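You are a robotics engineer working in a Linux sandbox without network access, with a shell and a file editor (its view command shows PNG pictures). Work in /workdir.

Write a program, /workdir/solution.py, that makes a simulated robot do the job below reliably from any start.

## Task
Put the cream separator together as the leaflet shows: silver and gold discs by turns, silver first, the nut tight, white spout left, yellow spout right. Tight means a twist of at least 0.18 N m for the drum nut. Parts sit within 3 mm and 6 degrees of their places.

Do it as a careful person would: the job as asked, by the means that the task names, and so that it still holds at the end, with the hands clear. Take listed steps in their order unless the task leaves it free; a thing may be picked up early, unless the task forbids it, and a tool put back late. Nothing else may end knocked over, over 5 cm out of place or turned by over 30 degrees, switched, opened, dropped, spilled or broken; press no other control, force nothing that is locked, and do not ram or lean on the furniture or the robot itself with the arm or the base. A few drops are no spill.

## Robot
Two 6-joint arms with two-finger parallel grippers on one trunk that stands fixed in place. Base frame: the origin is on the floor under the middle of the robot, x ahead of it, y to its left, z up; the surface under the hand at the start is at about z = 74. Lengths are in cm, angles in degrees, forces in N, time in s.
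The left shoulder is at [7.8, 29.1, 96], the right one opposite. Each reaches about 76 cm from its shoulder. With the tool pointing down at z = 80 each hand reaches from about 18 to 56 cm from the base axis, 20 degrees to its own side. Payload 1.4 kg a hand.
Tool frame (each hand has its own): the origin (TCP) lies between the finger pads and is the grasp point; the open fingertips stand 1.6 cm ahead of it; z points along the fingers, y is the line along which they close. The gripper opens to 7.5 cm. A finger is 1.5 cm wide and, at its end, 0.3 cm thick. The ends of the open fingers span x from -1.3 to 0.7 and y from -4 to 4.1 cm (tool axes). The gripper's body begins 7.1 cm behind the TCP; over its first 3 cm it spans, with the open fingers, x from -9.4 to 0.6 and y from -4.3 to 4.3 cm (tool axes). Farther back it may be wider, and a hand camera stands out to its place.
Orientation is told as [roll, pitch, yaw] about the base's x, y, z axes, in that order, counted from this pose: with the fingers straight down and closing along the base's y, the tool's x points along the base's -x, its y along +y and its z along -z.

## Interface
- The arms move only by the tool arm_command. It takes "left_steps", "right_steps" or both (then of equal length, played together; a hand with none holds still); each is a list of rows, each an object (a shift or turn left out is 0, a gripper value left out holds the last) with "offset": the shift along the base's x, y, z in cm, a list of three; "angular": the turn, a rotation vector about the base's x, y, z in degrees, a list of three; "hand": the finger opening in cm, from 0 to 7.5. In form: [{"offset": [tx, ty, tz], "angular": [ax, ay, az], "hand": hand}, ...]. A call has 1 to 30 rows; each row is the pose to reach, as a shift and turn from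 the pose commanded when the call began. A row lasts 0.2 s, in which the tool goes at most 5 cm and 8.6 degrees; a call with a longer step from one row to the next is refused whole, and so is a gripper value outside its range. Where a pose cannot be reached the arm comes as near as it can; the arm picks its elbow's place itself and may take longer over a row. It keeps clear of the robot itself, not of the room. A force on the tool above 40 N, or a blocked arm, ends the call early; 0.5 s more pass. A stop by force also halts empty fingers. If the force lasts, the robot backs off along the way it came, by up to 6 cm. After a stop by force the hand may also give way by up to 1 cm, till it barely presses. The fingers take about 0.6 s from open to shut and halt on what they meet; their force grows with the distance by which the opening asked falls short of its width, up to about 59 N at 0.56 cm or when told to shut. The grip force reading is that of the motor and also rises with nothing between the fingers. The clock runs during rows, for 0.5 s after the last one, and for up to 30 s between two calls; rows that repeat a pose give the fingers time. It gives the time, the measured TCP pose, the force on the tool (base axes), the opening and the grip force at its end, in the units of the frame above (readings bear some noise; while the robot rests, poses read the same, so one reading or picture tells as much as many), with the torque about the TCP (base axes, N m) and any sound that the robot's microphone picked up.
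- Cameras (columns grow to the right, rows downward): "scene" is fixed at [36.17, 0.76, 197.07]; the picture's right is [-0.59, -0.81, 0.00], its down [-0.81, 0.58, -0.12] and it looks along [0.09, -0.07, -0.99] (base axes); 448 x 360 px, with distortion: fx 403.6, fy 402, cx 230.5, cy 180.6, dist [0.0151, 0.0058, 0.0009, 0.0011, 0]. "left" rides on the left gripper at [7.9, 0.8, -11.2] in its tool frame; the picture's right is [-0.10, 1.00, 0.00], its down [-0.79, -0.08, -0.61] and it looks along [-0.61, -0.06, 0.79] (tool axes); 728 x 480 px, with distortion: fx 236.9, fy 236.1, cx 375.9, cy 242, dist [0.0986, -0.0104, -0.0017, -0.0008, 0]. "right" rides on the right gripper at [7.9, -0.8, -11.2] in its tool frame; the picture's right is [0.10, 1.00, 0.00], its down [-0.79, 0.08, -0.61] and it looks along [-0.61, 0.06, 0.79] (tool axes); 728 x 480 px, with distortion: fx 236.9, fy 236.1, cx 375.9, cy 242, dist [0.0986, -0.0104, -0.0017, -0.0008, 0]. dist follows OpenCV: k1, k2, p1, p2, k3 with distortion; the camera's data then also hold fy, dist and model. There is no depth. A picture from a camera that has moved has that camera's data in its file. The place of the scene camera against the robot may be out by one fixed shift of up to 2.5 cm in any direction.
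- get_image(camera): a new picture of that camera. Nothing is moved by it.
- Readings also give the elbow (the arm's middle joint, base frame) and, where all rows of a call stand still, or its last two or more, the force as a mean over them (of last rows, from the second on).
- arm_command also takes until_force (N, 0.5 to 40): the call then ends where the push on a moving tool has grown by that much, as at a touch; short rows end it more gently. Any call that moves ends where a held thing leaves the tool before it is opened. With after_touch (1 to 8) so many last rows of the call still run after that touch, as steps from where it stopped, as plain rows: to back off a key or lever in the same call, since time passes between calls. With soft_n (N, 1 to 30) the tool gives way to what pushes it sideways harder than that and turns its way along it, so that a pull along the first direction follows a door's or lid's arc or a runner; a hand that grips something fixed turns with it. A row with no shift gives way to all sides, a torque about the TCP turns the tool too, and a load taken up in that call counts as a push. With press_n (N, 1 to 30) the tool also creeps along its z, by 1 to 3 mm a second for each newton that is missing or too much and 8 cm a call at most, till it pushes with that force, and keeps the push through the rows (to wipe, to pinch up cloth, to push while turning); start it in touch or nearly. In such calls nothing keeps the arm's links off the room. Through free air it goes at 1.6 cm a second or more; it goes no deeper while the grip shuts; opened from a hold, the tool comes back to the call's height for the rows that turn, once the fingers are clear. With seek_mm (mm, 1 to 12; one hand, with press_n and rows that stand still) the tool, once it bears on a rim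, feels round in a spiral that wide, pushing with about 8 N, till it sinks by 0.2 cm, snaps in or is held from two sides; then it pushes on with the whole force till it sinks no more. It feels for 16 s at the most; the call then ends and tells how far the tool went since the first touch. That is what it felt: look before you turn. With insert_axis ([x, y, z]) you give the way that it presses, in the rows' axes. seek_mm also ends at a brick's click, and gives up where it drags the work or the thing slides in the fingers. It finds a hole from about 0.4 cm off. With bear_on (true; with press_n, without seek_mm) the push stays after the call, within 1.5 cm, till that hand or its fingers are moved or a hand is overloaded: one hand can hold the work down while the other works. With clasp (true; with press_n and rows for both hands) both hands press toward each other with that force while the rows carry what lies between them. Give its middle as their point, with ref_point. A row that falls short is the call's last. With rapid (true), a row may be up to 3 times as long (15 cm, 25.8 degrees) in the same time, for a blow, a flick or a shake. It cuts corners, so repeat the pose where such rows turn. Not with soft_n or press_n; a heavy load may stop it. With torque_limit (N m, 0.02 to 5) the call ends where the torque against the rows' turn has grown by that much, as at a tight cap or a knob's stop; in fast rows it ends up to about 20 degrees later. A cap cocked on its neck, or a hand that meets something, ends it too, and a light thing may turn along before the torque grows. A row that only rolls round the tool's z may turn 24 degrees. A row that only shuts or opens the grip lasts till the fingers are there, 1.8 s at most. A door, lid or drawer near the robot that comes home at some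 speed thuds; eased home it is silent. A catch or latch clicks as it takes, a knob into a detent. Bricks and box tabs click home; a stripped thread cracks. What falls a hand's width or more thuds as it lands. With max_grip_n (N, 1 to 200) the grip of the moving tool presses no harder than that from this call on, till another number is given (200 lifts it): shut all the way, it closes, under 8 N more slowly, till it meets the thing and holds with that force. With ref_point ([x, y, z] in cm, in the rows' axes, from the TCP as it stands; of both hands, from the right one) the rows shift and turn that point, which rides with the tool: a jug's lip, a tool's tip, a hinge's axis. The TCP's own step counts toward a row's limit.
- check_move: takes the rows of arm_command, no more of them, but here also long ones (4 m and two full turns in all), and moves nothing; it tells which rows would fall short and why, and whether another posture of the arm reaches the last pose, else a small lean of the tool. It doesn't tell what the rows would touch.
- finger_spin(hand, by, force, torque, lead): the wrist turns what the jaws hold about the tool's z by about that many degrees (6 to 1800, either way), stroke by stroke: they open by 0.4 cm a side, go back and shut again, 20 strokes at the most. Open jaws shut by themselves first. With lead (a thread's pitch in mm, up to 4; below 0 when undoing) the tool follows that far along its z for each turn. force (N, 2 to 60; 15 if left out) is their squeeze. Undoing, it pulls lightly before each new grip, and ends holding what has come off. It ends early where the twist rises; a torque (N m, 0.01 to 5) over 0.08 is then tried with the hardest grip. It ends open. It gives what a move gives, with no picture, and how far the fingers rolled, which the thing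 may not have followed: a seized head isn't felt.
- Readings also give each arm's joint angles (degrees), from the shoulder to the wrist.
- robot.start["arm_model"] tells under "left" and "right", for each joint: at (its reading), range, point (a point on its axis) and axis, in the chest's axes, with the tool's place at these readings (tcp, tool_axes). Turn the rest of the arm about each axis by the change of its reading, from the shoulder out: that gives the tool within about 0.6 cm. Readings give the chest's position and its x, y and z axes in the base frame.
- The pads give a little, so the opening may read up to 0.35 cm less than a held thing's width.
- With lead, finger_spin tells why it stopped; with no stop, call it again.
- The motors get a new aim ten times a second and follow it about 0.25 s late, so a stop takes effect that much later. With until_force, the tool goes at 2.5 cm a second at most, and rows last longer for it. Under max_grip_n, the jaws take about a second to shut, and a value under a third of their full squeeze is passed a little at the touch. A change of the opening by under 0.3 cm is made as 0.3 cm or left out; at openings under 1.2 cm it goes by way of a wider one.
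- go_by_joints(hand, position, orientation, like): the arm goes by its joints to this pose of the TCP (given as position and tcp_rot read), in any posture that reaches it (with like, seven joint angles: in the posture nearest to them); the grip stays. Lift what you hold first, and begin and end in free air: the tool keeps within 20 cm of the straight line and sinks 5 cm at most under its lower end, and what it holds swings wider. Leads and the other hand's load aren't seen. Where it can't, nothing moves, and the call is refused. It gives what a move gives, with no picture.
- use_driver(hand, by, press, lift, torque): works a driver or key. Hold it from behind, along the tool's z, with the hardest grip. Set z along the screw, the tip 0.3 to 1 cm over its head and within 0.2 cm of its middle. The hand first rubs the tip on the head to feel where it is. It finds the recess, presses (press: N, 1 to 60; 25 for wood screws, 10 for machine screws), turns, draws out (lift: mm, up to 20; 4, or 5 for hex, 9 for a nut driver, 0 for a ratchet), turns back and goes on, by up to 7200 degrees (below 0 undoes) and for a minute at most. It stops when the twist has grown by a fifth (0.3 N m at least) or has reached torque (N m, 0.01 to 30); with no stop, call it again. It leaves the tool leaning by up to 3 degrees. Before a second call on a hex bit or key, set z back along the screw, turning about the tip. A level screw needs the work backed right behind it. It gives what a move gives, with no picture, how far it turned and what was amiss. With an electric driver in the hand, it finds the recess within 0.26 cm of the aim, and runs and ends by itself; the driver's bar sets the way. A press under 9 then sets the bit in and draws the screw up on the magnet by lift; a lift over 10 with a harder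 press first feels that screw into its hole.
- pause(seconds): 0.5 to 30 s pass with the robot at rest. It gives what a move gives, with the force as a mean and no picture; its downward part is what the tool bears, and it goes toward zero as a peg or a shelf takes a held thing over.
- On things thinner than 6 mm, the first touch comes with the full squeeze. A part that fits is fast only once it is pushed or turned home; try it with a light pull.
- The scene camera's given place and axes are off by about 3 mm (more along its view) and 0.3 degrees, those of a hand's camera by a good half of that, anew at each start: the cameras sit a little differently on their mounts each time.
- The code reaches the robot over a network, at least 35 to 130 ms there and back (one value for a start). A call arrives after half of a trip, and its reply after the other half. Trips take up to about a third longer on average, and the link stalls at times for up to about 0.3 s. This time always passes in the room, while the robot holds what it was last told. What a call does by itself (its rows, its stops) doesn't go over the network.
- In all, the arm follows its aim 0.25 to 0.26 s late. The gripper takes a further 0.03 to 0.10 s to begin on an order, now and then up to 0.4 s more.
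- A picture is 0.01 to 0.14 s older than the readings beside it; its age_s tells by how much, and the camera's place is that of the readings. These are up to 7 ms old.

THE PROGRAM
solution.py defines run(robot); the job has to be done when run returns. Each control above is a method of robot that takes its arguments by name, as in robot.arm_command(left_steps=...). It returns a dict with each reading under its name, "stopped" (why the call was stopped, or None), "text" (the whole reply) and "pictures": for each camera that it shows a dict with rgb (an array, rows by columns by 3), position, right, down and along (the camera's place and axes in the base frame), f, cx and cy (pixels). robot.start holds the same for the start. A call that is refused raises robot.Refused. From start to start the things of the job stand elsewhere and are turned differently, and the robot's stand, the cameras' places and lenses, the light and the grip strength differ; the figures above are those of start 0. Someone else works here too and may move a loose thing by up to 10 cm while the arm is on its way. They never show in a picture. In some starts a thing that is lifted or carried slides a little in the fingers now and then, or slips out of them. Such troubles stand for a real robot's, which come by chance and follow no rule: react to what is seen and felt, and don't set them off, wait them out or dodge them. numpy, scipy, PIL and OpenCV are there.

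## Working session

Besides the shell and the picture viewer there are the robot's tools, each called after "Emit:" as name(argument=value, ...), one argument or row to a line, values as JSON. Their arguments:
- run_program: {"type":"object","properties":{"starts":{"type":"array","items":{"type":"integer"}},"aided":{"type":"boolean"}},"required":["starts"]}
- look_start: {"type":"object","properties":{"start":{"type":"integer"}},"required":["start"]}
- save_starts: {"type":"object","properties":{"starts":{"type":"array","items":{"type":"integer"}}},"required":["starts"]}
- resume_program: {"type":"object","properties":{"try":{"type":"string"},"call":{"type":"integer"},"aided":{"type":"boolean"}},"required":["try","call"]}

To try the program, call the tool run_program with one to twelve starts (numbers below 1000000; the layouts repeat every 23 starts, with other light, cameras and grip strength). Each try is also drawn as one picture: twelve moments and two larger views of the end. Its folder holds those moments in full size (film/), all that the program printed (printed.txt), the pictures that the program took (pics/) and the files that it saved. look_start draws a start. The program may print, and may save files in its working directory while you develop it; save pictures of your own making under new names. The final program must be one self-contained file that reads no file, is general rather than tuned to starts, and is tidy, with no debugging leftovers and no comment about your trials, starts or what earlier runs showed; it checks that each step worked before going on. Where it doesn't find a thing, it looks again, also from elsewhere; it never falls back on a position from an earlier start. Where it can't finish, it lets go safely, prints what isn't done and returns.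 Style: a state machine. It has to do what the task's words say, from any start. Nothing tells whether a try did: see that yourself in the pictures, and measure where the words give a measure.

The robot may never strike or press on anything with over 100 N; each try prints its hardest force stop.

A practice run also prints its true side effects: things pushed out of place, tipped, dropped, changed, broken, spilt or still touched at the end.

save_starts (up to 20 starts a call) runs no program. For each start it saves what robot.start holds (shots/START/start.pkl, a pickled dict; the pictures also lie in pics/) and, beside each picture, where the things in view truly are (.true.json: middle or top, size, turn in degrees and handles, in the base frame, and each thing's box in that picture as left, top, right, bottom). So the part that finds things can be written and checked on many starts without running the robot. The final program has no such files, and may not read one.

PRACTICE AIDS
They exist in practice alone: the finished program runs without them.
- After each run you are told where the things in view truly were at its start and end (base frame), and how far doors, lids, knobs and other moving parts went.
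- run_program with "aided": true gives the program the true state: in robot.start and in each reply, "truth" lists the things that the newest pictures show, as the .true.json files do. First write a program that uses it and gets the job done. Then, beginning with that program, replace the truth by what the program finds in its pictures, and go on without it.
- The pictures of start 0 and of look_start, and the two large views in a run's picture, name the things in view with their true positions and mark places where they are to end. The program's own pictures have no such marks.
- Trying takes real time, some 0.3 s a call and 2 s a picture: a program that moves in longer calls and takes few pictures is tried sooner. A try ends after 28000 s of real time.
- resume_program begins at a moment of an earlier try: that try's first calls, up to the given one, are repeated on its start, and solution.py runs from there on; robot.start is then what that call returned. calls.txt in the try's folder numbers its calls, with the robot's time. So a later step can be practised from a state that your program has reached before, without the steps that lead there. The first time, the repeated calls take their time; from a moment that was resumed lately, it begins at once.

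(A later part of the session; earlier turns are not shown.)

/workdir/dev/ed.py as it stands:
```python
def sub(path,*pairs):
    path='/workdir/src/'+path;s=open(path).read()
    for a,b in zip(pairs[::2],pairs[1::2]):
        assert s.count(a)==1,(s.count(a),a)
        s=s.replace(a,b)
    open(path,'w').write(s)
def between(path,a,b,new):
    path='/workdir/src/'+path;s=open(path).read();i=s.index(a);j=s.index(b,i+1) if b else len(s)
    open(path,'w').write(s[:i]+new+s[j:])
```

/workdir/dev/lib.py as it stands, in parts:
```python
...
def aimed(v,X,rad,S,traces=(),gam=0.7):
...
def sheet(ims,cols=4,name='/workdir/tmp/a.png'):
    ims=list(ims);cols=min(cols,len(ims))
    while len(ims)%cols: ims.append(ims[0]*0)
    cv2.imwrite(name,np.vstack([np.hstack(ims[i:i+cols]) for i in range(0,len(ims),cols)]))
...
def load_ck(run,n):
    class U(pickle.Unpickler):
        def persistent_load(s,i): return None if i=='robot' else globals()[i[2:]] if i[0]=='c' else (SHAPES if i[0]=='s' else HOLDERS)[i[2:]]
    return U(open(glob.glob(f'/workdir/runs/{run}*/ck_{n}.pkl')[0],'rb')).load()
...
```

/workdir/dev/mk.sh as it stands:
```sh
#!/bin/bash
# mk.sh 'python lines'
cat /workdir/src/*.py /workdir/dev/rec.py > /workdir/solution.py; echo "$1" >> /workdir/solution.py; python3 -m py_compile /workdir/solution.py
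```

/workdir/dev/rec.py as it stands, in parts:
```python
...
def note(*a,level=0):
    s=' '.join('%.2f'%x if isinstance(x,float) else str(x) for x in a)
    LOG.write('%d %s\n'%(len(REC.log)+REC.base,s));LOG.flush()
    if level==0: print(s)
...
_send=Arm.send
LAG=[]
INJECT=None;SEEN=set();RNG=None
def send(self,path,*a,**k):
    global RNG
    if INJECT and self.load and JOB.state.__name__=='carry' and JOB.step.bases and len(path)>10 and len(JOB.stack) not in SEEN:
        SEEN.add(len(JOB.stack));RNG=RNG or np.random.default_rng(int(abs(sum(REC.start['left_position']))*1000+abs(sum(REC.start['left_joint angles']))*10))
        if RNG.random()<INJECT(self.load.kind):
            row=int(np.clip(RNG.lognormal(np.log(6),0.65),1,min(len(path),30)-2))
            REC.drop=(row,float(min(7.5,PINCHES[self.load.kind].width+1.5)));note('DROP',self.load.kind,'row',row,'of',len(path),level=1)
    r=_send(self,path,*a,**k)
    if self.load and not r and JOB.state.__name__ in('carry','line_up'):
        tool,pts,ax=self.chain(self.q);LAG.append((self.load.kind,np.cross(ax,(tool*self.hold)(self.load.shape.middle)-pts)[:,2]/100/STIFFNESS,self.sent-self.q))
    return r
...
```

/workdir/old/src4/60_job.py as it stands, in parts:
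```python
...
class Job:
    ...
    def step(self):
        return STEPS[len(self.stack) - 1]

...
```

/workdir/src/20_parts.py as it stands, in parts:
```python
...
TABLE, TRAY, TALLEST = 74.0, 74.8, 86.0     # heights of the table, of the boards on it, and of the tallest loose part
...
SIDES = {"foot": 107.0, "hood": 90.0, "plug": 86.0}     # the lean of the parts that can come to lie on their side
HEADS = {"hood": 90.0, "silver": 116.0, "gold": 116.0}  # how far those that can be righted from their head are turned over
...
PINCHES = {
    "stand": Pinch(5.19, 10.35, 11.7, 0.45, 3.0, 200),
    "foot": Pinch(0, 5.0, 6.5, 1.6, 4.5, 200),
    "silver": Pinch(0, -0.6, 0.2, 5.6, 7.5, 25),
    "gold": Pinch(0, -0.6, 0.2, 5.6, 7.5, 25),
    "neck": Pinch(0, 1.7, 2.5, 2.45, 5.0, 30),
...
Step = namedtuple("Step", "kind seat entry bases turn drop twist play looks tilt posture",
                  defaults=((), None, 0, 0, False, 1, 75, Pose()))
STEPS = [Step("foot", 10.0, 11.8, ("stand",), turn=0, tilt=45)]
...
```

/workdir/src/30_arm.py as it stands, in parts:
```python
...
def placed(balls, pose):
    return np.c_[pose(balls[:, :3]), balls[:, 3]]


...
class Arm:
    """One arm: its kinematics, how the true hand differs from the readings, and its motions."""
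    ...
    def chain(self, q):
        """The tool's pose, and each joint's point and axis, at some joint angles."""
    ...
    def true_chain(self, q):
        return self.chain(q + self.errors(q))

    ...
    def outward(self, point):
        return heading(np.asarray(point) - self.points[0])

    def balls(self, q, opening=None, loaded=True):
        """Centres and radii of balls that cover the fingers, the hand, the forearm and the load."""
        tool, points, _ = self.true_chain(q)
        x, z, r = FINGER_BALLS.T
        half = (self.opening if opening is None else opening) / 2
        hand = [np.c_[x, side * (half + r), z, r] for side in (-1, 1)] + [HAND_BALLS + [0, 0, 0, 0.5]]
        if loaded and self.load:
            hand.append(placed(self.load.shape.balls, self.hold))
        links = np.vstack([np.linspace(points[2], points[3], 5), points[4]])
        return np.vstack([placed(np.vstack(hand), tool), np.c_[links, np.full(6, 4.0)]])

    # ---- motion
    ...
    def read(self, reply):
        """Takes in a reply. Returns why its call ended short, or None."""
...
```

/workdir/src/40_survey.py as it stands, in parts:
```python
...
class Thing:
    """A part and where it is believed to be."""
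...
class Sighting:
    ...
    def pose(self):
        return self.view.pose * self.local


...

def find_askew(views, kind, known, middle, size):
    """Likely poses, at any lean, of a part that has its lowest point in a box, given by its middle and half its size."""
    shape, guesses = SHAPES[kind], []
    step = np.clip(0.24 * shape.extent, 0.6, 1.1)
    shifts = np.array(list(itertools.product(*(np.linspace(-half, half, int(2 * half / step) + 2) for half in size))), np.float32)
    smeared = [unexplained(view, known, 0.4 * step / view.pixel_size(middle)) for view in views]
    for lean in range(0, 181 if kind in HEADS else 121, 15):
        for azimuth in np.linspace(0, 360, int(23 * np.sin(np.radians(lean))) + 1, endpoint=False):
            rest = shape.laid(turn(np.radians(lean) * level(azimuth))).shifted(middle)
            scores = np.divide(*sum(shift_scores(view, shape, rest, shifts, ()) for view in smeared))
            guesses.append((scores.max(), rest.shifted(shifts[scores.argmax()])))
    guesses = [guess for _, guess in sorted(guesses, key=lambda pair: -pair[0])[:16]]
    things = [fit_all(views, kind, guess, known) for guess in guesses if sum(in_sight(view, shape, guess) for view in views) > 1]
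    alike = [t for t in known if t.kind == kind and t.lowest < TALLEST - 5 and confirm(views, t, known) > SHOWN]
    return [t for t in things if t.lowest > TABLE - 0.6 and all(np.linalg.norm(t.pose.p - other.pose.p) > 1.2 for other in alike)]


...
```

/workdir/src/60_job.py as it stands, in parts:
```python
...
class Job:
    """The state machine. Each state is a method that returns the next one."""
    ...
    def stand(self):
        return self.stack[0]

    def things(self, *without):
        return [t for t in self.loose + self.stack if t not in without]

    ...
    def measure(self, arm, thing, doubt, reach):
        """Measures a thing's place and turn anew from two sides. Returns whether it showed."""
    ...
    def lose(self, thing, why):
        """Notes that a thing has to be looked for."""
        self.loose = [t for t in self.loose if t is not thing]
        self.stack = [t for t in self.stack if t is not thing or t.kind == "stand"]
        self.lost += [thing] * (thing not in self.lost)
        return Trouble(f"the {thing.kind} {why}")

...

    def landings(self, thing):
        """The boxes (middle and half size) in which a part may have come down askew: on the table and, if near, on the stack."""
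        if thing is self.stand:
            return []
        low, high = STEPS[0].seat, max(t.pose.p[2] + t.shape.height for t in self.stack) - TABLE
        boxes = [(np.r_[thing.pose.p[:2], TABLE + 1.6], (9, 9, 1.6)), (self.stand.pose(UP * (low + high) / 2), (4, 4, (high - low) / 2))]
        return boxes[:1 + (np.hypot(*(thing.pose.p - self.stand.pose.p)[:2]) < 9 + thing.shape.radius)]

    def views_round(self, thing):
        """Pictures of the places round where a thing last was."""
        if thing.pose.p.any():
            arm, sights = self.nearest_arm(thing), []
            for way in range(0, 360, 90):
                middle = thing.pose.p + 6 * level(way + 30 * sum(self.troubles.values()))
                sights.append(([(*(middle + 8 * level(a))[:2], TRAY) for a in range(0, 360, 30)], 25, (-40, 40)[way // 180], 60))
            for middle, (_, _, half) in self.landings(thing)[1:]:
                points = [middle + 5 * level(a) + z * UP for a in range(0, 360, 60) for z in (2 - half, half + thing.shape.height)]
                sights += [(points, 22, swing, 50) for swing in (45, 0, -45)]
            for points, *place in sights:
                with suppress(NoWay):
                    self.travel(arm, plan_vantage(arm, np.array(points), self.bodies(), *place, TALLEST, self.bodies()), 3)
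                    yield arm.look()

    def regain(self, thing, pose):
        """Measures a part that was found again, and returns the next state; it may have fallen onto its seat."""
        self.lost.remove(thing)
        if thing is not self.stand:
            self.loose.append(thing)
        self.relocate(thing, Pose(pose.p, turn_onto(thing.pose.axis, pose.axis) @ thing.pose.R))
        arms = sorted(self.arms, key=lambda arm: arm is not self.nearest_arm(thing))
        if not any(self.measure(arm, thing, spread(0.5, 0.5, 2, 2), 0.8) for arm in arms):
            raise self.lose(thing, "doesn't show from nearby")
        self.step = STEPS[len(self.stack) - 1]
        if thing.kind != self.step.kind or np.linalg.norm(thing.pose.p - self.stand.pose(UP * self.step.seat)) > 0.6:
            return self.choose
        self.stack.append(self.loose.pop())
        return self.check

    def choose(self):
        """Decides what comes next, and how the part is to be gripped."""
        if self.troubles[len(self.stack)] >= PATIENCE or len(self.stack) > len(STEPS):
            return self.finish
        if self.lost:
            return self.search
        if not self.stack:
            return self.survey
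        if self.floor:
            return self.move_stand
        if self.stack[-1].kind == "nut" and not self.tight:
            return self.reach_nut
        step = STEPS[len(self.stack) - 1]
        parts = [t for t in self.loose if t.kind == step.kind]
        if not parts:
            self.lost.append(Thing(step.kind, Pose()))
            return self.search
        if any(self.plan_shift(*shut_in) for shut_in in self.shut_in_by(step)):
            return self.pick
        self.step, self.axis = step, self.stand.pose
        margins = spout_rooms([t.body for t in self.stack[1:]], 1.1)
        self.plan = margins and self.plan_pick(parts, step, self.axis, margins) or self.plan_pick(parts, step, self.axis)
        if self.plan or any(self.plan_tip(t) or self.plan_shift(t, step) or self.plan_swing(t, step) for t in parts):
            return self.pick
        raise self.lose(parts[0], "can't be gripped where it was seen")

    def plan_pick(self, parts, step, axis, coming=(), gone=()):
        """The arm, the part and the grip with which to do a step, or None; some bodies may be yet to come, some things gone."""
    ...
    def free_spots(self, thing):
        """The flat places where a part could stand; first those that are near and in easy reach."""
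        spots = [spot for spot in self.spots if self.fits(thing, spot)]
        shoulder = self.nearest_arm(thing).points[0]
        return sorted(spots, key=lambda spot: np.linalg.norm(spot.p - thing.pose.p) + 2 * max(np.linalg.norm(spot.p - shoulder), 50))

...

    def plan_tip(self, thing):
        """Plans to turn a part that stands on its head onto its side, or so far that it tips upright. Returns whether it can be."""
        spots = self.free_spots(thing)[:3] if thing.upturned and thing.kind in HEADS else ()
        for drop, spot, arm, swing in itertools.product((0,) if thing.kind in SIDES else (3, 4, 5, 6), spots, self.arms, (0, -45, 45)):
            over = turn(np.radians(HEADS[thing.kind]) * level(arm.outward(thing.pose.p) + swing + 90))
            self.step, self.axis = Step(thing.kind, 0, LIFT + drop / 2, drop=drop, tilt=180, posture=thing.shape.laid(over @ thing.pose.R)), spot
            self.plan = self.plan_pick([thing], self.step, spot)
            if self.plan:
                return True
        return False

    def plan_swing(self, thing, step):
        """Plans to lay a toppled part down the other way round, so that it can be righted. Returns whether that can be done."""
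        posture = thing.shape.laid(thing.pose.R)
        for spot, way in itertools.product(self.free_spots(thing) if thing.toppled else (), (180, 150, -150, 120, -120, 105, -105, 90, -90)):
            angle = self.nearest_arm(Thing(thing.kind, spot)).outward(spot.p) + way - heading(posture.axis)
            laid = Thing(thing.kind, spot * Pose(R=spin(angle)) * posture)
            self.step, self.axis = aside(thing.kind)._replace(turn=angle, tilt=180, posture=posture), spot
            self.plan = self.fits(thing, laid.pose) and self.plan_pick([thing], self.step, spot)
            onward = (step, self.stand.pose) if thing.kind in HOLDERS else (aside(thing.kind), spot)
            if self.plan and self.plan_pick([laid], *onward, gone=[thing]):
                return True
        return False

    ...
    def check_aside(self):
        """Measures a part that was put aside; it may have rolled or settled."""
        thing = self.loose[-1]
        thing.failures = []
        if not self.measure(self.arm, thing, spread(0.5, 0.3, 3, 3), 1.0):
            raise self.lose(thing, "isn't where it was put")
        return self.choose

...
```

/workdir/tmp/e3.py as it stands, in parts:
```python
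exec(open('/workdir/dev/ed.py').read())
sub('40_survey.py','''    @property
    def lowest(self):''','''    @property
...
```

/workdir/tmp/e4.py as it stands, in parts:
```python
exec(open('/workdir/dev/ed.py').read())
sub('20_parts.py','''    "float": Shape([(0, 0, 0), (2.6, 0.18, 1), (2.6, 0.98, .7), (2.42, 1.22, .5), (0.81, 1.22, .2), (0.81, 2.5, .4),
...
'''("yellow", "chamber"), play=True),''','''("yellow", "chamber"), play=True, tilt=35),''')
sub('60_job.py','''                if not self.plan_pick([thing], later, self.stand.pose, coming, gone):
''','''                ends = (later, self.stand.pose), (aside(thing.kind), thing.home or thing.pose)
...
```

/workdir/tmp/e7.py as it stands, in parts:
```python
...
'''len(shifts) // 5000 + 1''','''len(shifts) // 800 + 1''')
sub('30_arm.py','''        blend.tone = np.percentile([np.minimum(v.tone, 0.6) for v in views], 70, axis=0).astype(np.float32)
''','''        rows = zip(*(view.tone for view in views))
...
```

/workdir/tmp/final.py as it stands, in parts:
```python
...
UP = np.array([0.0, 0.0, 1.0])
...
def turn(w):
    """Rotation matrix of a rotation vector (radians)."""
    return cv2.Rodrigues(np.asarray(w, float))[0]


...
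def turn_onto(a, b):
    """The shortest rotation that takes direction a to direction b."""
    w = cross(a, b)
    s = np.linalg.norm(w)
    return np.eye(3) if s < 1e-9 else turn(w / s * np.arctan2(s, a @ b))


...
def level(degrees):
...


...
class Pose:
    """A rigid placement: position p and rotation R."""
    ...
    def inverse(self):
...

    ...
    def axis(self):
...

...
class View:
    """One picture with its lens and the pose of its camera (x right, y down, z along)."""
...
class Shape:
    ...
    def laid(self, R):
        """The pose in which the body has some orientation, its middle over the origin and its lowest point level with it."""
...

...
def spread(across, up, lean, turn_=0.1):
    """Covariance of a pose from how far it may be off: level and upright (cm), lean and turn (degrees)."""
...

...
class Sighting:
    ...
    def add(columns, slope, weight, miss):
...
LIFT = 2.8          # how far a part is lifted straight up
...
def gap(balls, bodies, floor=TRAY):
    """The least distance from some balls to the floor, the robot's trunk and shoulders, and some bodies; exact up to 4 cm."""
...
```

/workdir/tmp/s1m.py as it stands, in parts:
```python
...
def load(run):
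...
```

```bash
cd /workdir; export OMP_NUM_THREADS=1 OPENBLAS_NUM_THREADS=1; python3 - <<'E'
exec(open('dev/ed.py').read())
between('60_job.py','    def plan_tip(self, thing):','    def plan_swing','''    def plan_roll(self, thing, angle, drop, spots):
        """Plans to turn a part that stands on its head by some angle, and to let it go over a spot. Returns whether it can be."""
        for spot, arm, swing in itertools.product(spots, self.arms, (0, -30, 30, -60, 60)):
            posture = thing.shape.laid(turn(np.radians(angle) * level(arm.outward(thing.pose.p) + swing + 90)) @ thing.pose.R)
            self.step, self.axis = Step(thing.kind, 0, max(LIFT, drop), drop=drop, tilt=180, posture=posture), spot
            self.plan = self.plan_pick([thing], self.step, spot)
            if self.plan:
                return True
        return False

    def plan_tip(self, thing):
        """Plans to turn a part that stands on its head onto its side, or so far that it tips upright when it is let go.

        Where the hand has no room for that, the part is first moved to a free spot. Returns whether either can be done."""
        spots = self.free_spots(thing)[:3] if thing.upturned and thing.kind in HEADS else ()

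        def tips(part):
            return spots and any(self.plan_roll(part, HEADS[part.kind], drop, spots) for drop in ((0,) if part.kind in SIDES else (4, 5.5)))

        moved = thing.shape.laid(turn(np.pi * level(0)))
        return tips(thing) or any(tips(Thing(thing.kind, spot * moved)) and self.plan_roll(thing, 2, 0, [spot]) for spot in spots)

''')
sub('60_job.py','''        if not self.measure(self.arm, thing, spread(0.5, 0.3, 3, 3), 1.0):
            raise self.lose(thing, "isn't where it was put")
''','''        if self.step.drop > LIFT or not self.measure(self.arm, thing, spread(0.5, 0.3, 3, 3), 1.0):
            raise self.lose(thing, "has come to rest elsewhere")
''')
E
python3 tmp/t18.py; grep -A4 "^185\|^186 [23]" tmp/o2.txt | head -40; grep -A3 "^179\|^180 4" tmp/o1.txt
```

```text
[array([42.67, 13.12, 74.87]), array([52.14, -6.84, 74.06])]
183 True 0.1380164623260498
left drop 4 spot [42.67 13.12 74.87] pick axis [ 0.68 -0.36 -0.64] [ 28.22  54.34  90.4  -16.31  89.56   0.29] posture [-0.79  0.42  0.44]
4.831522200795151 [41.43 12.35 81.98] [ 0.78  0.48 -0.41] [  52.17   46.48  120.6    -0.23  154.54 -103.43]
[array([39.06, 22.63, 74.85]), array([50.46,  0.51, 74.01])]
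185 True 1.7605512142181396
left drop 4 spot [39.06 22.63 74.85] pick axis [ 0.77  0.02 -0.64] [-28.13  34.9  128.96 -31.54  70.85 -14.51] posture [-0.9  -0.02  0.44]
4.897428536208887 [38.16 21.49 81.95] [ 0.57  0.72 -0.41] [ 45.58  46.9  119.79  28.42 156.05 -69.78]
185 207 foot [42.84 12.25 87.02] cpu 36 18
   P 0.70 [43.1  16.41 74.51] [ 0.01 -0.13  0.99] low 74.17 []
   A 0.70 [43.1  16.41 74.51] [ 0.01 -0.13  0.99] low 74.17 []
   A 0.46 [42.75 16.16 74.56] [0.   0.05 1.  ] low 74.50 []
   A 0.46 [42.64 16.28 74.59] [ 0.21 -0.07  0.97] low 73.92 []
--
185 267 silver [46.47 43.   85.13] cpu 1 23
   P 0.52 [47.58 46.91 76.42] [ 0.03 -0.    1.  ] low 76.33 []
   A 0.77 [47.58 46.9  76.61] [ 0.01  0.01 -1.  ] low 74.89 []
   A 0.52 [47.58 46.91 76.42] [ 0.03 -0.    1.  ] low 76.33 []
   A 0.41 [47.45 47.02 76.59] [-0.04  0.21  0.98] low 75.98 []
179 210 silver [51.55 38.49 85.76] cpu 1 24
   P 0.68 [49.65 40.18 76.45] [0.59 0.12 0.8 ] low 74.76 []
   A 0.69 [49.65 40.18 76.45] [0.59 0.12 0.8 ] low 74.76 []
   A 0.51 [49.83 40.22 76.66] [-0.55 -0.11 -0.83] low 74.54 []
179 317 gold [51.99 35.51 89.4 ] cpu 1 21
   P 0.73 [48.69 39.97 75.9 ] [ 0.02 -0.01  1.  ] low 75.83 []
   A 0.73 [48.69 39.97 75.9 ] [ 0.02 -0.01  1.  ] low 75.83 []
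   A 0.65 [48.68 39.96 76.09] [-0.01  0.02 -1.  ] low 74.37 []
```

```bash
cd /workdir; export OMP_NUM_THREADS=1 OPENBLAS_NUM_THREADS=1; python3 - <<'E'
s=open('dev/rec.py').read()
s=s.replace("""    r=_send(self,path,*a,**k)
""","""    if LATE and self.load and JOB.step.bases and (len(JOB.stack),'late') not in SEEN:
        row=LATE(JOB,len(path))
        if row is not None:
            SEEN.add((len(JOB.stack),'late'));REC.drop=(row,float(min(7.5,PINCHES[self.load.kind].width+1.5)));note('DROP',self.load.kind,JOB.state.__name__,'row',row,'of',len(path))
    r=_send(self,path,*a,**k)
""").replace("INJECT=None;","INJECT=None;LATE=None;")
open('dev/rec.py','w').write(s)
E
cat > dev/stage1.py <<'E'
def LATE(j,n):
    h=len(j.stack)
    if h==1 and j.state.__name__=='carry' and 10<n: return min(n,30)-int(2+n%5)-2
    if h==5 and j.state.__name__=='line_up': return 0
STOP=lambda j: j.troubles[len(j.stack)]>=5 or len(j.stack)>=6 and j.state.__name__=='choose'
_choose=Job.choose
def choose(self):
    h=len(self.stack)
    if h in(2,3,4) and not self.lost and not self.floor:
        step=STEPS[h-1];parts=[t for t in self.loose if t.kind==step.kind]
        for t in parts:
            if t.upturned and self.plan_tip(t): note('FLIP',t.pose.p,self.step.drop,self.axis.p);return self.pick
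        if h!=4 and (h,'staged') not in SEEN:
            SEEN.add((h,'staged'))
            for t in sorted(parts,key=lambda t:np.linalg.norm(t.pose.p-self.left.points[0])):
                spots=self.free_spots(t)[:1]
                if h==3: spots=[Pose([*(t.pose.p+4.5*level(a))[:2],TRAY]) for a in range(0,360,30)];spots=[s for s in spots if min(np.linalg.norm(s.p[:2]-o.pose.p[:2]) for o in self.things(t))>6.2]+self.free_spots(t)[:1]
                for spot in spots:
                    self.step,self.axis=Step(t.kind,0,5,drop=5,tilt=180,posture=t.shape.laid(turn(np.radians(105)*level(0)))),spot
                    self.plan=self.plan_pick([t],self.step,spot)
                    if self.plan: note('STAGE',t.kind,spot.p);return self.pick
    return _choose(self)
Job.choose=choose
E
dev/mk.sh "$(cat dev/stage1.py)"; pgrep -f t17 | wc -l
```

```text
2
```

Emit:
run_program(
  starts=[187,188,189,190],
)

```text
start 187: the program ran to its end; ended at 714 s after 383 calls; force stops 0; side effects: none; picture: runs/061_start187/film.png
truly, at the start (base frame, cm): cream separator stand middle [56.7, -6.2, 79.9], turned 159.0 degrees; drum foot middle [39.9, 16.0, 79.6], turned 163.0 degrees; silver cone disc middle [47.5, 33.1, 76.9], turned -91.0 degrees; gold cone disc middle [39.0, 42.0, 76.9], turned -91.0 degrees; silver cone disc middle [63.9, 13.5, 76.9], turned -91.0 degrees; gold cone disc middle [56.2, 32.9, 76.9], turned -91.0 degrees; silver cone disc middle [56.4, 41.6, 76.9], turned -91.0 degrees; gold cone disc middle [47.3, 24.4, 76.9], turned -91.0 degrees; silver cone disc middle [64.1, 22.5, 76.9], turned -91.0 degrees; gold cone disc middle [47.7, 41.8, 76.9], turned -91.0 degrees; silver cone disc middle [56.0, 24.2, 76.9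], turned -91.0 degrees; blue neck disc middle [38.6, 24.6, 76.2], turned -91.0 degrees; drum hood middle [52.5, 12.7, 78.4], turned 179.0 degrees; white milk spout middle [38.5, -49.2, 77.6], turned -90.0 degrees; yellow cream spout middle [50.5, -32.4, 77.1], turned -90.0 degrees; float chamber middle [73.6, -33.4, 76.6], turned -9.0 degrees
truly, at the end (base frame, cm): cream separator stand middle [38.9, -8.5, 79.9], turned -91.0 degrees; drum foot middle [35.9, -8.4, 88.8], turned 89.0 degrees; silver cone disc middle [35.9, -8.4, 85.9], turned -148.0 degrees; gold cone disc middle [35.9, -8.4, 86.3], turned -167.0 degrees; silver cone disc middle [63.9, 13.5, 76.9], turned -91.0 degrees; gold cone disc middle [56.2, 32.9, 76.9], turned -91.0 degrees; silver cone disc middle [56.4, 41.6, 76.9], turned -91.0 degrees; gold cone disc middle [35.9, -8.4, 87.1], turned -136.0 degrees; silver cone disc middle [64.1, 22.5, 76.9], turned -91.0 degrees; gold cone disc middle [47.7, 41.8, 76.9], turned -91.0 degrees; silver cone disc middle [35.9, -8.4, 86.7], turned -136.0 degrees; blue neck disc middle [38.7, 24.6, 76.2], turned -91.0 degrees; drum hood middle [52.5, 12.7, 78.4], turned 179.0 degrees; white milk spout middle [38.5, -49.2, 77.6], turned -90.0 degrees; yellow cream spout middle [50.5, -32.4, 77.1], turned -90.0 degrees; float chamber middle [73.6, -33.4, 76.6], turned -9.0 degrees
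stand at [35.81 -8.57 74.09] -0.61 goal [36.5 -7.5] strokes 4
DROP foot carry row 16 of 24
carry: the left arm was stopped on its way: practice drop in row 16
refound foot [43.12 -2.54 75.08] [0.21 0.15 0.97] from [38.25 -6.87 92.31] m 0.66
DROP gold line_up row 0 of 1
line_up: the left arm was stopped: practice drop in row 0
refound gold [35.99 -8.16 90.51] [-0.19 -0.4   0.9 ] from [35.75 -8.57 94.54] m 0.75
calls 383 pics 94 cpu 311 MB 272

start 188: the program ran to its end; ended at 1092 s after 601 calls; force stops 0; side effects: none; picture: runs/061_start188/film.png
truly, at the start (base frame, cm): cream separator stand middle [55.0, -13.4, 79.9], turned -91.0 degrees; drum foot middle [37.2, 10.3, 79.6], turned -84.0 degrees; silver cone disc middle [41.0, 27.8, 76.9], turned -81.0 degrees; gold cone disc middle [31.0, 34.9, 76.9], turned -81.0 degrees; silver cone disc middle [60.8, 11.5, 76.9], turned -81.0 degrees; gold cone disc middle [49.6, 29.2, 76.9], turned -81.0 degrees; silver cone disc middle [48.2, 37.8, 76.9], turned -81.0 degrees; gold cone disc middle [42.5, 19.2, 76.9], turned -81.0 degrees; silver cone disc middle [59.3, 20.4, 76.9], turned -81.0 degrees; gold cone disc middle [39.6, 36.4, 76.9], turned -81.0 degrees; silver cone disc middle [51.0, 20.7, 76.9], turned -81.0 degrees; blue neck disc middle [30.8, 17.9, 76.2], turned -61.0 degrees; drum hood middle [53.5, 5.3, 78.4], turned 83.0 degrees; white milk spout middle [34.8, -60.7, 77.6], turned 100.0 degrees; yellow cream spout middle [46.7, -37.3, 77.1], turned -88.0 degrees; float chamber middle [66.1, -35.2, 76.8], turned -158.0 degrees
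truly, at the end (base frame, cm): cream separator stand middle [38.1, -9.4, 79.9], turned -88.0 degrees; drum foot middle [35.1, -9.4, 88.8], turned -88.0 degrees; silver cone disc middle [35.1, -9.5, 85.9], turned -130.0 degrees; gold cone disc middle [35.1, -9.5, 86.3], turned 177.0 degrees; silver cone disc middle [60.8, 11.6, 76.9], turned -31.0 degrees; gold cone disc middle [38.7, 8.2, 75.6], turned -115.0 degrees; silver cone disc middle [35.1, -9.5, 86.7], turned 49.0 degrees; gold cone disc middle [35.2, -9.4, 87.5], turned 61.0 degrees; silver cone disc middle [59.3, 20.4, 76.9], turned -81.0 degrees; gold cone disc middle [35.1, -9.4, 87.1], turned 48.0 degrees; silver cone disc middle [51.0, 20.7, 76.9], turned -81.0 degrees; blue neck disc middle [30.8, 17.9, 76.2], turned -61.0 degrees; drum hood middle [53.5, 5.3, 78.4], turned 83.0 degrees; white milk spout middle [34.8, -60.7, 77.6], turned 100.0 degrees; yellow cream spout middle [46.7, -37.3, 77.1], turned -88.0 degrees; float chamber middle [66.1, -35.2, 76.8], turned -158.0 degrees
stand at [35.   -9.35 74.17] 1.31 goal [34. -9.] strokes 5
DROP foot carry row 11 of 18
carry: the left arm was stopped on its way: practice drop in row 11
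refound foot [40.86 -3.22 75.24] [0.23 0.23 0.95] from [36.69 -8.85 92.87] m 0.68
STAGE silver [37.12 10.32 74.86]
carry: the left arm was stopped on its way: stopped in row 16 (left hand): the arm was blocked (forearm on something outside); the commanded pose is now the measured one
STAGE gold [54.09 29.26 74.8 ]
check_aside: the gold has come to rest elsewhere
refound gold [54.77 31.22 76.48] [-0.01 -0.01 -1.  ] from [54.5  28.55 77.57] m 0.74
FLIP [54.57 31.18 76.42] 0 [37.12 10.32 74.86]
FLIP [37.06 10.25 76.75] 4 [37.12 10.32 74.86]
check_aside: the gold has come to rest elsewhere
refound gold [38.6   8.16 74.94] [ 0.01 -0.    1.  ] from [37.52  9.68 77.36] m 0.79
DROP gold line_up row 0 of 1
line_up: the left arm was stopped: practice drop in row 0
refound gold [34.98 -9.47 86.72] [-0.05 -0.   -1.  ] from [34.93 -9.37 94.79] m 0.71
check: the gold doesn't sit right
check: the gold doesn't sit right
check: the gold doesn't sit right
check: the gold doesn't sit right
calls 601 pics 149 cpu 401 MB 270

start 189: the program ran to its end; ended at 644 s after 330 calls; force stops 0; side effects: none; picture: runs/061_start189/film.png
truly, at the start (base frame, cm): cream separator stand middle [55.8, -9.5, 79.9], turned -101.0 degrees; drum foot middle [35.2, 11.3, 79.6], turned -143.0 degrees; silver cone disc middle [45.1, 31.7, 76.9], turned -85.0 degrees; gold cone disc middle [35.7, 39.7, 76.9], turned -85.0 degrees; silver cone disc middle [63.4, 13.9, 76.9], turned -85.0 degrees; gold cone disc middle [53.7, 32.4, 76.9], turned -85.0 degrees; silver cone disc middle [53.0, 41.1, 76.9], turned -85.0 degrees; gold cone disc middle [45.8, 23.0, 76.9], turned -85.0 degrees; silver cone disc middle [62.7, 22.8, 76.9], turned -85.0 degrees; gold cone disc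 middle [44.4, 40.4, 76.9], turned -85.0 degrees; silver cone disc middle [54.5, 23.8, 76.9], turned -85.0 degrees; blue neck disc middle [37.1, 22.3, 76.2], turned -85.0 degrees; drum hood middle [50.6, 10.4, 78.4], turned -148.0 degrees; white milk spout middle [37.9, -54.7, 77.6], turned 99.0 degrees; yellow cream spout middle [50.5, -32.4, 77.1], turned -90.0 degrees; float chamber middle [66.7, -33.9, 76.8], turned 133.0 degrees
truly, at the end (base frame, cm): cream separator stand middle [40.2, -7.6, 79.9], turned -91.0 degrees; drum foot middle [37.2, -7.5, 88.8], turned 179.0 degrees; silver cone disc middle [37.2, -7.5, 85.9], turned -135.0 degrees; gold cone disc middle [37.2, -7.5, 86.3], turned -155.0 degrees; silver cone disc middle [63.4, 13.9, 76.9], turned -85.0 degrees; gold cone disc middle [53.7, 32.4, 76.9], turned -85.0 degrees; silver cone disc middle [37.2, -7.5, 86.7], turned -145.0 degrees; gold cone disc middle [45.8, 23.0, 76.9], turned -85.0 degrees; silver cone disc middle [62.7, 22.8, 76.9], turned -85.0 degrees; gold cone disc middle [37.2, -7.6, 87.1], turned -150.0 degrees; silver cone disc middle [54.5, 23.8, 76.9], turned -85.0 degrees; blue neck disc middle [37.1, 22.3, 76.2], turned -85.0 degrees; drum hood middle [50.6, 10.4, 78.4], turned -148.0 degrees; white milk spout middle [37.9, -54.7, 77.6], turned 99.0 degrees; yellow cream spout middle [50.5, -32.4, 77.1], turned -90.0 degrees; float chamber middle [66.7, -33.9, 76.8], turned 133.0 degrees
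stand at [37.07 -7.18 74.15] -1.24 goal [36.5 -7. ] strokes 5
DROP foot carry row 16 of 22
carry: the left arm was stopped on its way: practice drop in row 16
refound foot [37.01 -7.31 84.34] [ 0.01 -0.01  1.  ] from [37.75 -8.05 95.9 ] m 0.76
DROP gold line_up row 0 of 1
line_up: the left arm was stopped: practice drop in row 0
refound gold [37.02 -7.45 86.69] [ 0.05  0.06 -1.  ] from [37.24 -7.47 94.64] m 0.70
calls 330 pics 88 cpu 348 MB 272

start 190: the program ran to its end; ended at 1018 s after 511 calls; force stops 0; side effects: none; picture: runs/061_start190/film.png
truly, at the start (base frame, cm): cream separator stand middle [53.3, -6.5, 79.9], turned -19.0 degrees; drum foot middle [36.5, 11.4, 79.6], turned -117.0 degrees; silver cone disc middle [40.1, 33.4, 76.9], turned -88.0 degrees; gold cone disc middle [31.1, 41.8, 76.9], turned -88.0 degrees; silver cone disc middle [57.6, 14.8, 76.9], turned -88.0 degrees; gold cone disc middle [48.8, 33.8, 76.9], turned -88.0 degrees; silver cone disc middle [48.5, 42.5, 76.9], turned -88.0 degrees; gold cone disc middle [40.4, 24.8, 76.9], turned -88.0 degrees; silver cone disc middle [57.3, 23.8, 76.9], turned -88.0 degrees; gold cone disc middle [39.8, 42.1, 76.9], turned -88.0 degrees; silver cone disc middle [49.1, 25.1, 76.9], turned -88.0 degrees; blue neck disc middle [26.0, 20.7, 76.0], turned 32.0 degrees; drum hood middle [46.4, 13.3, 78.4], turned -102.0 degrees; white milk spout middle [34.6, -49.0, 77.6], turned -89.0 degrees; yellow cream spout middle [46.3, -32.0, 77.1], turned -89.0 degrees; float chamber middle [67.1, -29.5, 76.8], turned 163.0 degrees
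truly, at the end (base frame, cm): cream separator stand middle [38.1, -7.8, 79.9], turned -89.0 degrees; drum foot middle [35.1, -7.8, 88.8], turned -179.0 degrees; silver cone disc middle [35.1, -7.8, 85.9], turned -153.0 degrees; gold cone disc middle [35.1, -7.9, 86.3], turned 175.0 degrees; silver cone disc middle [57.6, 14.7, 76.9], turned -94.0 degrees; gold cone disc middle [48.8, 33.8, 76.9], turned -88.0 degrees; silver cone disc middle [48.5, 42.5, 76.9], turned -88.0 degrees; gold cone disc middle [35.1, -7.8, 87.1], turned -154.0 degrees; silver cone disc middle [35.1, -7.8, 86.7], turned 9.0 degrees; gold cone disc middle [39.8, 42.1, 76.9], turned -88.0 degrees; silver cone disc middle [49.1, 25.1, 76.9], turned -88.0 degrees; blue neck disc middle [26.0, 20.7, 76.0], turned 32.0 degrees; drum hood middle [46.4, 13.3, 78.4], turned -102.0 degrees; white milk spout middle [34.6, -49.0, 77.6], turned -89.0 degrees; yellow cream spout middle [46.3, -32.0, 77.1], turned -89.0 degrees; float chamber middle [67.1, -29.5, 76.8], turned 163.0 degrees
stand at [34.88 -7.84 73.95] 0.87 goal [34.  -7.5] strokes 4
DROP foot carry row 16 of 21
carry: the left arm was stopped on its way: practice drop in row 16
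refound foot [36.41 -7.16 85.93] [ 0.01 -0.01  1.  ] from [35.65 -8.86 93.17] m 0.70
STAGE silver [36.36 11.24 74.83]
check_aside: the silver has come to rest elsewhere
refound silver [37.73 15.26 76.51] [ 0.01 -0.   -1.  ] from [36.08 10.47 77.6 ] m 0.75
FLIP [37.63 15.32 76.65] 4 [36.36 11.24 74.83]
carry: the silver can't be set down as it is held
refound silver [58.6  20.12 76.77] [-0.16  0.26 -0.95] from [57.49 23.55 81.67] m 0.58
FLIP [58.47 19.97 76.68] 5.50 [36.36 11.24 74.83]
check_aside: the silver has come to rest elsewhere
refound silver [33.93  5.64 75.74] [ 0.03 -0.02 -1.  ] from [36.65 12.02 77.56] m 0.68
FLIP [33.74  5.59 75.92] 5.50 [36.36 11.24 74.83]
check_aside: the silver has come to rest elsewhere
refound silver [34.43  9.15 75.23] [0.01 0.   1.  ] from [35.86 10.66 77.36] m 0.74
DROP gold line_up row 0 of 1
line_up: the left arm was stopped: practice drop in row 0
refound gold [35.39 -7.75 90.57] [-0.41 -0.23  0.88] from [35.02 -7.99 94.72] m 0.74
calls 511 pics 134 cpu 417 MB 272
```

```bash
cd /workdir; export OMP_NUM_THREADS=1 OPENBLAS_NUM_THREADS=1; grep -h "sit right\|show on the stack" runs/0[45]*/printed.txt runs/060*/printed.txt | sort | uniq -c; grep -n -A22 "STAGE silver" runs/061_start188/log.txt | cut -c1-170; grep -n -A16 "FLIP .37.63" runs/061_start190/log.txt | cut -c1-170
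```

```text
      5 check: the plug doesn't sit right
      2 check: the white doesn't sit right
145:247 STAGE silver [37.12 10.32 74.86]
146-247 STATE pick 2 pic 65
147-247 pick silver left [60.76 11.46 75.96] tilt 45.00 ASIDE
148-252   seen silver [-0.25 -0.18 -0.1 ] m 0.71 lean 1.1
149-254   seen silver [-0.01 -0.1  -0.05] m 0.67 lean 1.3
150-255   at grip [ 0.06 -0.06  0.13] None
151-256   width 5.55
152-259   held m 0.71 w 90 shown 0.73
153-259   in hand [-0.08  0.02 -0.14] [-2.51 -1.72  2.61] o 5.55
154-259 STATE carry 2 pic 68
155-261 STATE recover 2 pic 68
156-261 STATE put_aside 2 pic 68
157-261 STATE carry 2 pic 68
158-265 STATE line_up 2 pic 68
159-266   held m 0.70 w 86 shown 0.70
160-266   in hand [ 0.06  0.02 -0.03] [-0.62  4.94  0.13] o 5.55
161-267 STATE lower 2 pic 69
162-268   low 2.70 [-0.1  -0.06  2.63] [-0.7  0.4  1.2]
163-269   low 1.80 [-0.05 -0.04  1.89] [-0.2 -0.3  1. ]
164-270   low 0.90 [-0.06 -0.05  0.87] [0.7 0.6 0.9]
165-270 STATE let_go 2 pic 69
166-273 STATE check_aside 2 pic 69
167-277 STATE choose 2 pic 71
155:263 FLIP [37.63 15.32 76.65] 4 [36.36 11.24 74.83]
156-263 STATE pick 2 pic 70
157-263 pick silver left [37.63 15.32 76.65] tilt 129.55 ASIDE
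158-267   seen silver [ 0.19 -0.01  0.07] m 0.69 lean 179.5
159-269   seen silver [-0.03  0.15 -0.04] m 0.73 lean 179.6
160-270   at grip [-0.16  0.02 -0.06] None
161-271   width 5.52
162-274   held m 0.71 w 80 shown 0.69
163-274   in hand [0.01 0.03 0.09] [ 0.05  0.15 -0.36] o 5.52
164-274 STATE carry 2 pic 73
165-274 STATE recover 2 pic 73
166-274 STATE put_aside 2 pic 73
167-274 STATE set_down 2 pic 73
168-276 STATE recover 2 pic 73
169-279 STATE choose 2 pic 73
170-279 STATE search 2 pic 73
171-288 refound silver [58.6  20.12 76.77] [-0.16  0.26 -0.95] from [57.49 23.55 81.67] m 0.58
```

```bash
cd /workdir; export OMP_NUM_THREADS=1 OPENBLAS_NUM_THREADS=1; cat > tmp/t19.py <<'E'
import sys;sys.path.insert(0,'/workdir/dev')
from lib import *
d=pickle.load(open('/workdir/runs/061_start188/data.pkl','rb'))
for i,(name,k,r) in enumerate(d['log']):
    if r.get('stopped') and 'blocked' in r['stopped']:
        print(i,r['text'][:700])
        n=max(int(f.split('_')[-1][:-4]) for f in glob.glob('/workdir/runs/061_start188/ck_*') if int(f.split('_')[-1][:-4])<=i+1)
        job=load_ck('061_start188',n);a=job.left
        print(n,np.degrees(a.q),a.true_chain(a.q)[1],a.pose.p,a.pose.axis)
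        B=a.balls(a.q)
        for t in job.things(): 
            g=gap(B,[t.body],0)
            if g<6: print(t.kind,t.pose.p,g)
        print(gap(B,[]),B[-6:])
E
python3 tmp/t19.py
```

```text
260 time: 470.5
left_position: [36.62, 9.91, 86.97]
left_tcp_rot: [43.6, 54.4, -94.9]
left_ft_force: [0.6, -0.5, 0.4]
left_torque: [0.02, 0.02, 0.01]
left_grip_width: 5.55
left_gripper_force: 21.7
left_joint angles: [60.0, 42.6, 0.0, 105.9, 43.3, 154.4, -50.6]
left_elbow: [15.89, 12.79, 115.42]
right_position: [27.98, -44.04, 102.93]
right_tcp_rot: [0.1, -9.7, -32.0]
right_ft_force: [-1.1, -0.6, -0.4]
right_torque: [0.0, -0.01, 0.01]
right_grip_width: 2.82
right_gripper_force: 0.1
right_joint angles: [-32.5, -0.8, 0.0, 93.2, 77.9, 89.8, -0.5]
right_elbow: [7.39, -30.9, 122.41]
left joints allow a turn about the tool's z of: [60.0, -180.0]
the left forearm leant on something, up to 45 N
chest pos
261 [ 60.    42.68 105.85  43.36 154.48 -50.6 ] [[  6.    30.01  91.91]
 [  7.04  28.3   96.  ]
 [ 16.16  13.21 115.66]
 [ 25.33  -1.94  97.7 ]
 [ 26.6   -4.03  89.67]
 [ 27.12   1.19  88.86]] [36.83 10.76 86.59] [ 0.72  0.54 -0.45]
chamber [ 66.05 -35.4   74.53] 4.658088197382968
silver [40.96 27.85 76.11] 4.658088197382968
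neck [30.68 17.91 74.99] 4.658088197382968
silver [51.   20.65 76.05] 4.658088197382968
silver [59.28 20.39 75.97] 4.658088197382968
silver [48.18 37.9  76.02] 4.658088197382968
float [ 33.2  -30.37  74.88] 4.658088197382968
gold [30.9  35.05 76.17] 4.658088197382968
yellow [ 46.55 -33.7   74.81] 4.658088197382968
gold [49.59 29.26 76.02] 4.658088197382968
gold [42.38 19.23 76.1 ] 4.658088197382968
gold [39.54 36.48 76.09] 4.658088197382968
bowl [ 58.84 -61.46  74.77] 4.658088197382968
white [ 34.   -57.24  74.92] 4.658088197382968
hood [53.42  5.3  74.71] 4.658088197382968
nut [31.58 27.21 74.84] 4.658088197382968
plug [ 35.31 -40.49  74.9 ] 4.658088197382968
stand [34.98 -9.32 74.17] 1.6875002861022947
foot [34.98 -9.32 84.17] 2.9369914911176105
4.658088197382968 [[ 16.16  13.21 115.66   4.  ]
 [ 18.45   9.43 111.17   4.  ]
 [ 20.74   5.64 106.68   4.  ]
 [ 23.04   1.85 102.19   4.  ]
 [ 25.33  -1.94  97.7    4.  ]
 [ 26.6   -4.03  89.67   4.  ]]
```

```bash
cd /workdir; export OMP_NUM_THREADS=1 OPENBLAS_NUM_THREADS=1; cat > tmp/t20.py <<'E'
import sys;sys.path.insert(0,'/workdir/dev')
from lib import *
d=pickle.load(open('/workdir/runs/061_start188/data.pkl','rb'))
class R: start=d['start']
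v=View(R.start['pictures']['scene']);ims=[]
for h in('left','right'):
    a=Arm(R,h);tool,P,A=a.chain(a.q);c=tool(a.home_tool.inverse()(a.wrist));print(P,c,A[4],(P[4]-c)@A[4])
    ring=lambda p,r:np.array([p+r*level(x) for x in range(0,360,12)])
    ims.append(aimed(v,P[4],16,560,[ring(P[4],4),ring(P[3],4),c[None]]))
sheet(ims,2)
E
python3 tmp/t20.py; ls runs/061_start188/film
```

```text
[[  6.    30.01  91.91]
 [  7.73  31.01  96.  ]
 [  9.75  32.17 122.3 ]
 [ 31.42  44.64 125.65]
 [ 34.87  46.63 118.27]
 [ 31.44  44.69 114.72]] [ 31.44  44.66 118.26] [0.87 0.5  0.  ] 3.959212846798039
[[  5.98 -29.99  91.91]
 [  7.79 -29.13  96.  ]
 [ 10.45 -27.87 122.23]
 [ 33.01 -17.2  125.86]
 [ 36.63 -15.49 118.5 ]
 [ 33.07 -17.16 114.94]] [ 33.06 -17.18 118.47] [-0.9  -0.43 -0.01] -3.951167927331788
00_0s.png
01_27s.png
02_67s.png
03_129s.png
04_180s.png
05_224s.png
06_314s.png
07_418s.png
08_601s.png
09_756s.png
10_990s.png
11_1092s.png
```

View /workdir/tmp/a.png

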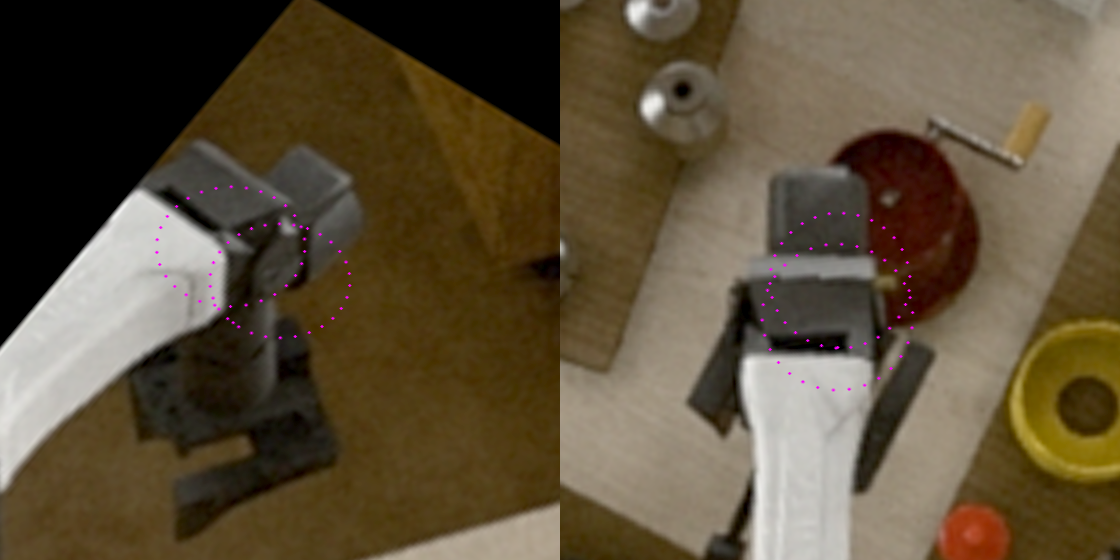

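```bash
cd /workdir; export OMP_NUM_THREADS=1 OPENBLAS_NUM_THREADS=1; python3 - <<'E'
exec(open('dev/ed.py').read())
sub('30_arm.py','''        tool, points, _ = self.true_chain(q)
''','''        tool, points, axes = self.true_chain(q)
''','''        links = np.vstack([np.linspace(points[2], points[3], 5), points[4]])
        return np.vstack([placed(np.vstack(hand), tool), np.c_[links, np.full(6, 4.0)]])
''','''        motor = points[4] + 0.9 * axes[4] * ((self.points[4] - self.wrist) @ self.axes[4])
        links = np.vstack([np.linspace(points[2], points[3], 5), points[4], motor])
        return np.vstack([placed(np.vstack(hand), tool), np.c_[links, np.full(7, 4.0)]])
''','the fingers, the hand, the forearm and the load','the fingers, the hand, the wrist, the forearm and the load')
sub('40_survey.py','''def find_askew(views, kind, known, middle, size):
    """Likely poses, at any lean, of a part that has its lowest point in a box, given by its middle and half its size."""''',
'''def find_askew(views, kind, known, middle, size, most):
    """Likely poses, up to some lean, of a part that has its lowest point in a box, given by its middle and half its size."""''',
'range(0, 181 if kind in HEADS else 121, 15)','range(0, most + 1, 15)')
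between('60_job.py','    def landings(self','    def views_round','''    def landings(self, thing):
        """Where a part may have come down, as boxes with the most that it may lean there: on the table and, if near, on the stack."""
        if thing is self.stand:
            return []
        low, high = STEPS[0].seat, max(t.pose.p[2] + t.shape.height for t in self.stack) - TABLE
        on_table = np.r_[thing.pose.p[:2], TABLE + 1.6], (9, 9, 1.6), 180 if thing.kind in HEADS else 120
        on_stack = self.stand.pose(UP * (low + high) / 2), (4, 4, (high - low) / 2), 105
        return [on_table] + [on_stack] * self.over_stand(thing, 9 + thing.shape.radius)

    def over_stand(self, thing, reach=5.5):
        return bool(np.hypot(*(thing.pose.p - self.stand.pose.p)[:2]) < reach)

''')
sub('60_job.py','''for middle, (_, _, half) in self.landings''','''for middle, (_, _, half), _ in self.landings''',
'''        parts = [t for t in self.loose if t.kind == step.kind]
''','''        parts = [t for t in self.loose if t.kind == step.kind]
        parts = list(filter(self.over_stand, parts)) or parts
''','''        if thing.kind != self.step.kind or np.linalg.norm(thing.pose.p - self.stand.pose(UP * self.step.seat)) > 0.6:
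            return self.choose
        self.stack.append(self.loose.pop())
''','''        seat = self.stand.pose(UP * self.step.seat)
        if thing.kind != self.step.kind or np.linalg.norm(thing.pose.p - seat) > 0.6:
            return self.choose
        thing.pose = Pose(seat, turn_onto(thing.pose.axis, UP) @ thing.pose.R)
        self.stack.append(self.loose.pop())
''','''            self.step, self.axis = Step(thing.kind, 0, max(LIFT, drop), drop=drop, tilt=180, posture=posture), spot
            self.plan = self.plan_pick([thing], self.step, spot)
''','''            self.step, self.axis = Step(thing.kind, 0, max(LIFT, drop), drop=drop, tilt=180, posture=posture), spot
            self.plan = self.plan_pick([thing], self.step._replace(drop=0.9 * drop), spot)
''','else (4, 5.5)))','else (4.2, 4.7, 5.5)))')
E
python3 tmp/t18.py; timeout 550 python3 tmp/t12.py 060_start175 060_start176 060_start177 060_start178 060_start179 060_start180 060_start181 060_start182 060_start183 060_start184 060_start185 060_start186 > tmp/o1.txt 2>&1 &
cd /workdir; timeout 550 python3 tmp/t12.py 057_start139 057_start140 057_start141 057_start142 057_start143 057_start144 057_start145 057_start146 057_start147 057_start148 057_start149 057_start150 > tmp/o2.txt 2>&1; wait; cat tmp/o1.txt tmp/o2.txt
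```

```text
[array([42.67, 13.12, 74.87]), array([52.14, -6.84, 74.06])]
183 True 0.11553668975830078
left drop 4.2 spot [42.67 13.12 74.87] pick axis [ 0.68 -0.36 -0.64] [ 28.22  54.34  90.4  -16.31  89.56   0.29] posture [-0.79  0.42  0.44]
4.7057434381801855 [41.43 12.35 82.18] [ 0.78  0.48 -0.41] [  52.17   46.08  120.68    0.09  154.54 -103.43]
[array([39.06, 22.63, 74.85]), array([50.46,  0.51, 74.01])]
185 True 0.9137856960296631
left drop 4.2 spot [39.06 22.63 74.85] pick axis [ 0.77  0.02 -0.64] [-28.13  34.9  128.96 -31.54  70.85 -14.51] posture [-0.9  -0.02  0.44]
4.701432104639545 [37.97 21.67 82.15] [ 0.68  0.61 -0.41] [ 45.82  40.81 135.57  -2.91 156.84 -93.36]
175 (fR25>51,-1) wR15 yR15 cR40 fR20 bR30 pR35 finish 24s
176 (fR25>59,-9) wR15 yR10 cR60 fR30 (bR50>50,-26) bR20 pR35 finish 32s
177 (fR25>54,-3) wR10 yR15 cR25 fR25 bR35 pR35 finish 24s
178 (fR15>52,-8) wR20 yR15 cR35 fR15 bR25 pR35 finish 29s
179 (fR15>52,-7) wR25 yR15 cR30 fR20 bR25 pR35 finish 24s
180 (fR25>52,-0) wR25 yR10 cR35 fR30 (bR55>51,-25) bR25 pR35 finish 23s
181 wR25 yR15 cR25 fR15 bR25 pR35 finish 16s
182 (fR20>55,-9) wR15 yR15 cR40 fR20 bR35 pR35 finish 28s
183 (fR25>52,-7) wR15 yR15 cR35 fR25 (bR55>50,-29) bR25 pR40 finish 31s
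184 (fR20>53,-9) wR25 yR10 cR50 fR20 bR35 pR35 finish 26s
185 (fR25>50,1) wR15 yR15 cR60 fL25 bR35 pR40 finish 22s
186 (fR20>55,-8) wR10 yR15 cR45 fR20 (bR65>42,-52) bR25 pR35 finish 27s
139 (fR25>50,0) wR15 yR15 cR60 fL20 bR35 pR40 finish 21s
140 (fR20>55,-8) wR5 yR15 cR45 fR20 (bR65>42,-52) bR25 pR35 finish 27s
141 (fR35>58,-4) wR20 yR15 cR60 fR35 bR25 pR35 finish 23s
142 (fR15>52,-13) wR10 yR15 cR40 fR15 bR35 pR35 finish 21s
143 (fR15>53,-9) wR10 yR15 cR35 fR15 bR35 pR35 finish 25s
144 (fR10>52,-10) wR15 yR15 cR35 fR15 (bR50>34,-53) bR20 pR35 finish 34s
145 (fR20>53,-5) wR10 yR15 cR40 fR25 (bR50>42,-46) bR20 pR35 finish 32s
146 (fR20>54,-10) wR0 yR15 cR45 fR25 (bR45>40,-52) bR25 pR35 finish 30s
147 wR20 yR15 cR40 fR15 (bR45>32,-58) bR25 pR35 finish 21s
148 (fR25>51,1) wR15 yR15 cR35 fL25 bR30 pR35 finish 24s
149 (fR35>59,-6) wR20 yR15 cR45 fR35 (bR70>47,-52) bR25 pR35 finish 27s
150 (fR15>51,-5) wR20 yR15 cR45 fR15 (bR70>51,-30) bR25 pR35 finish 28s
```

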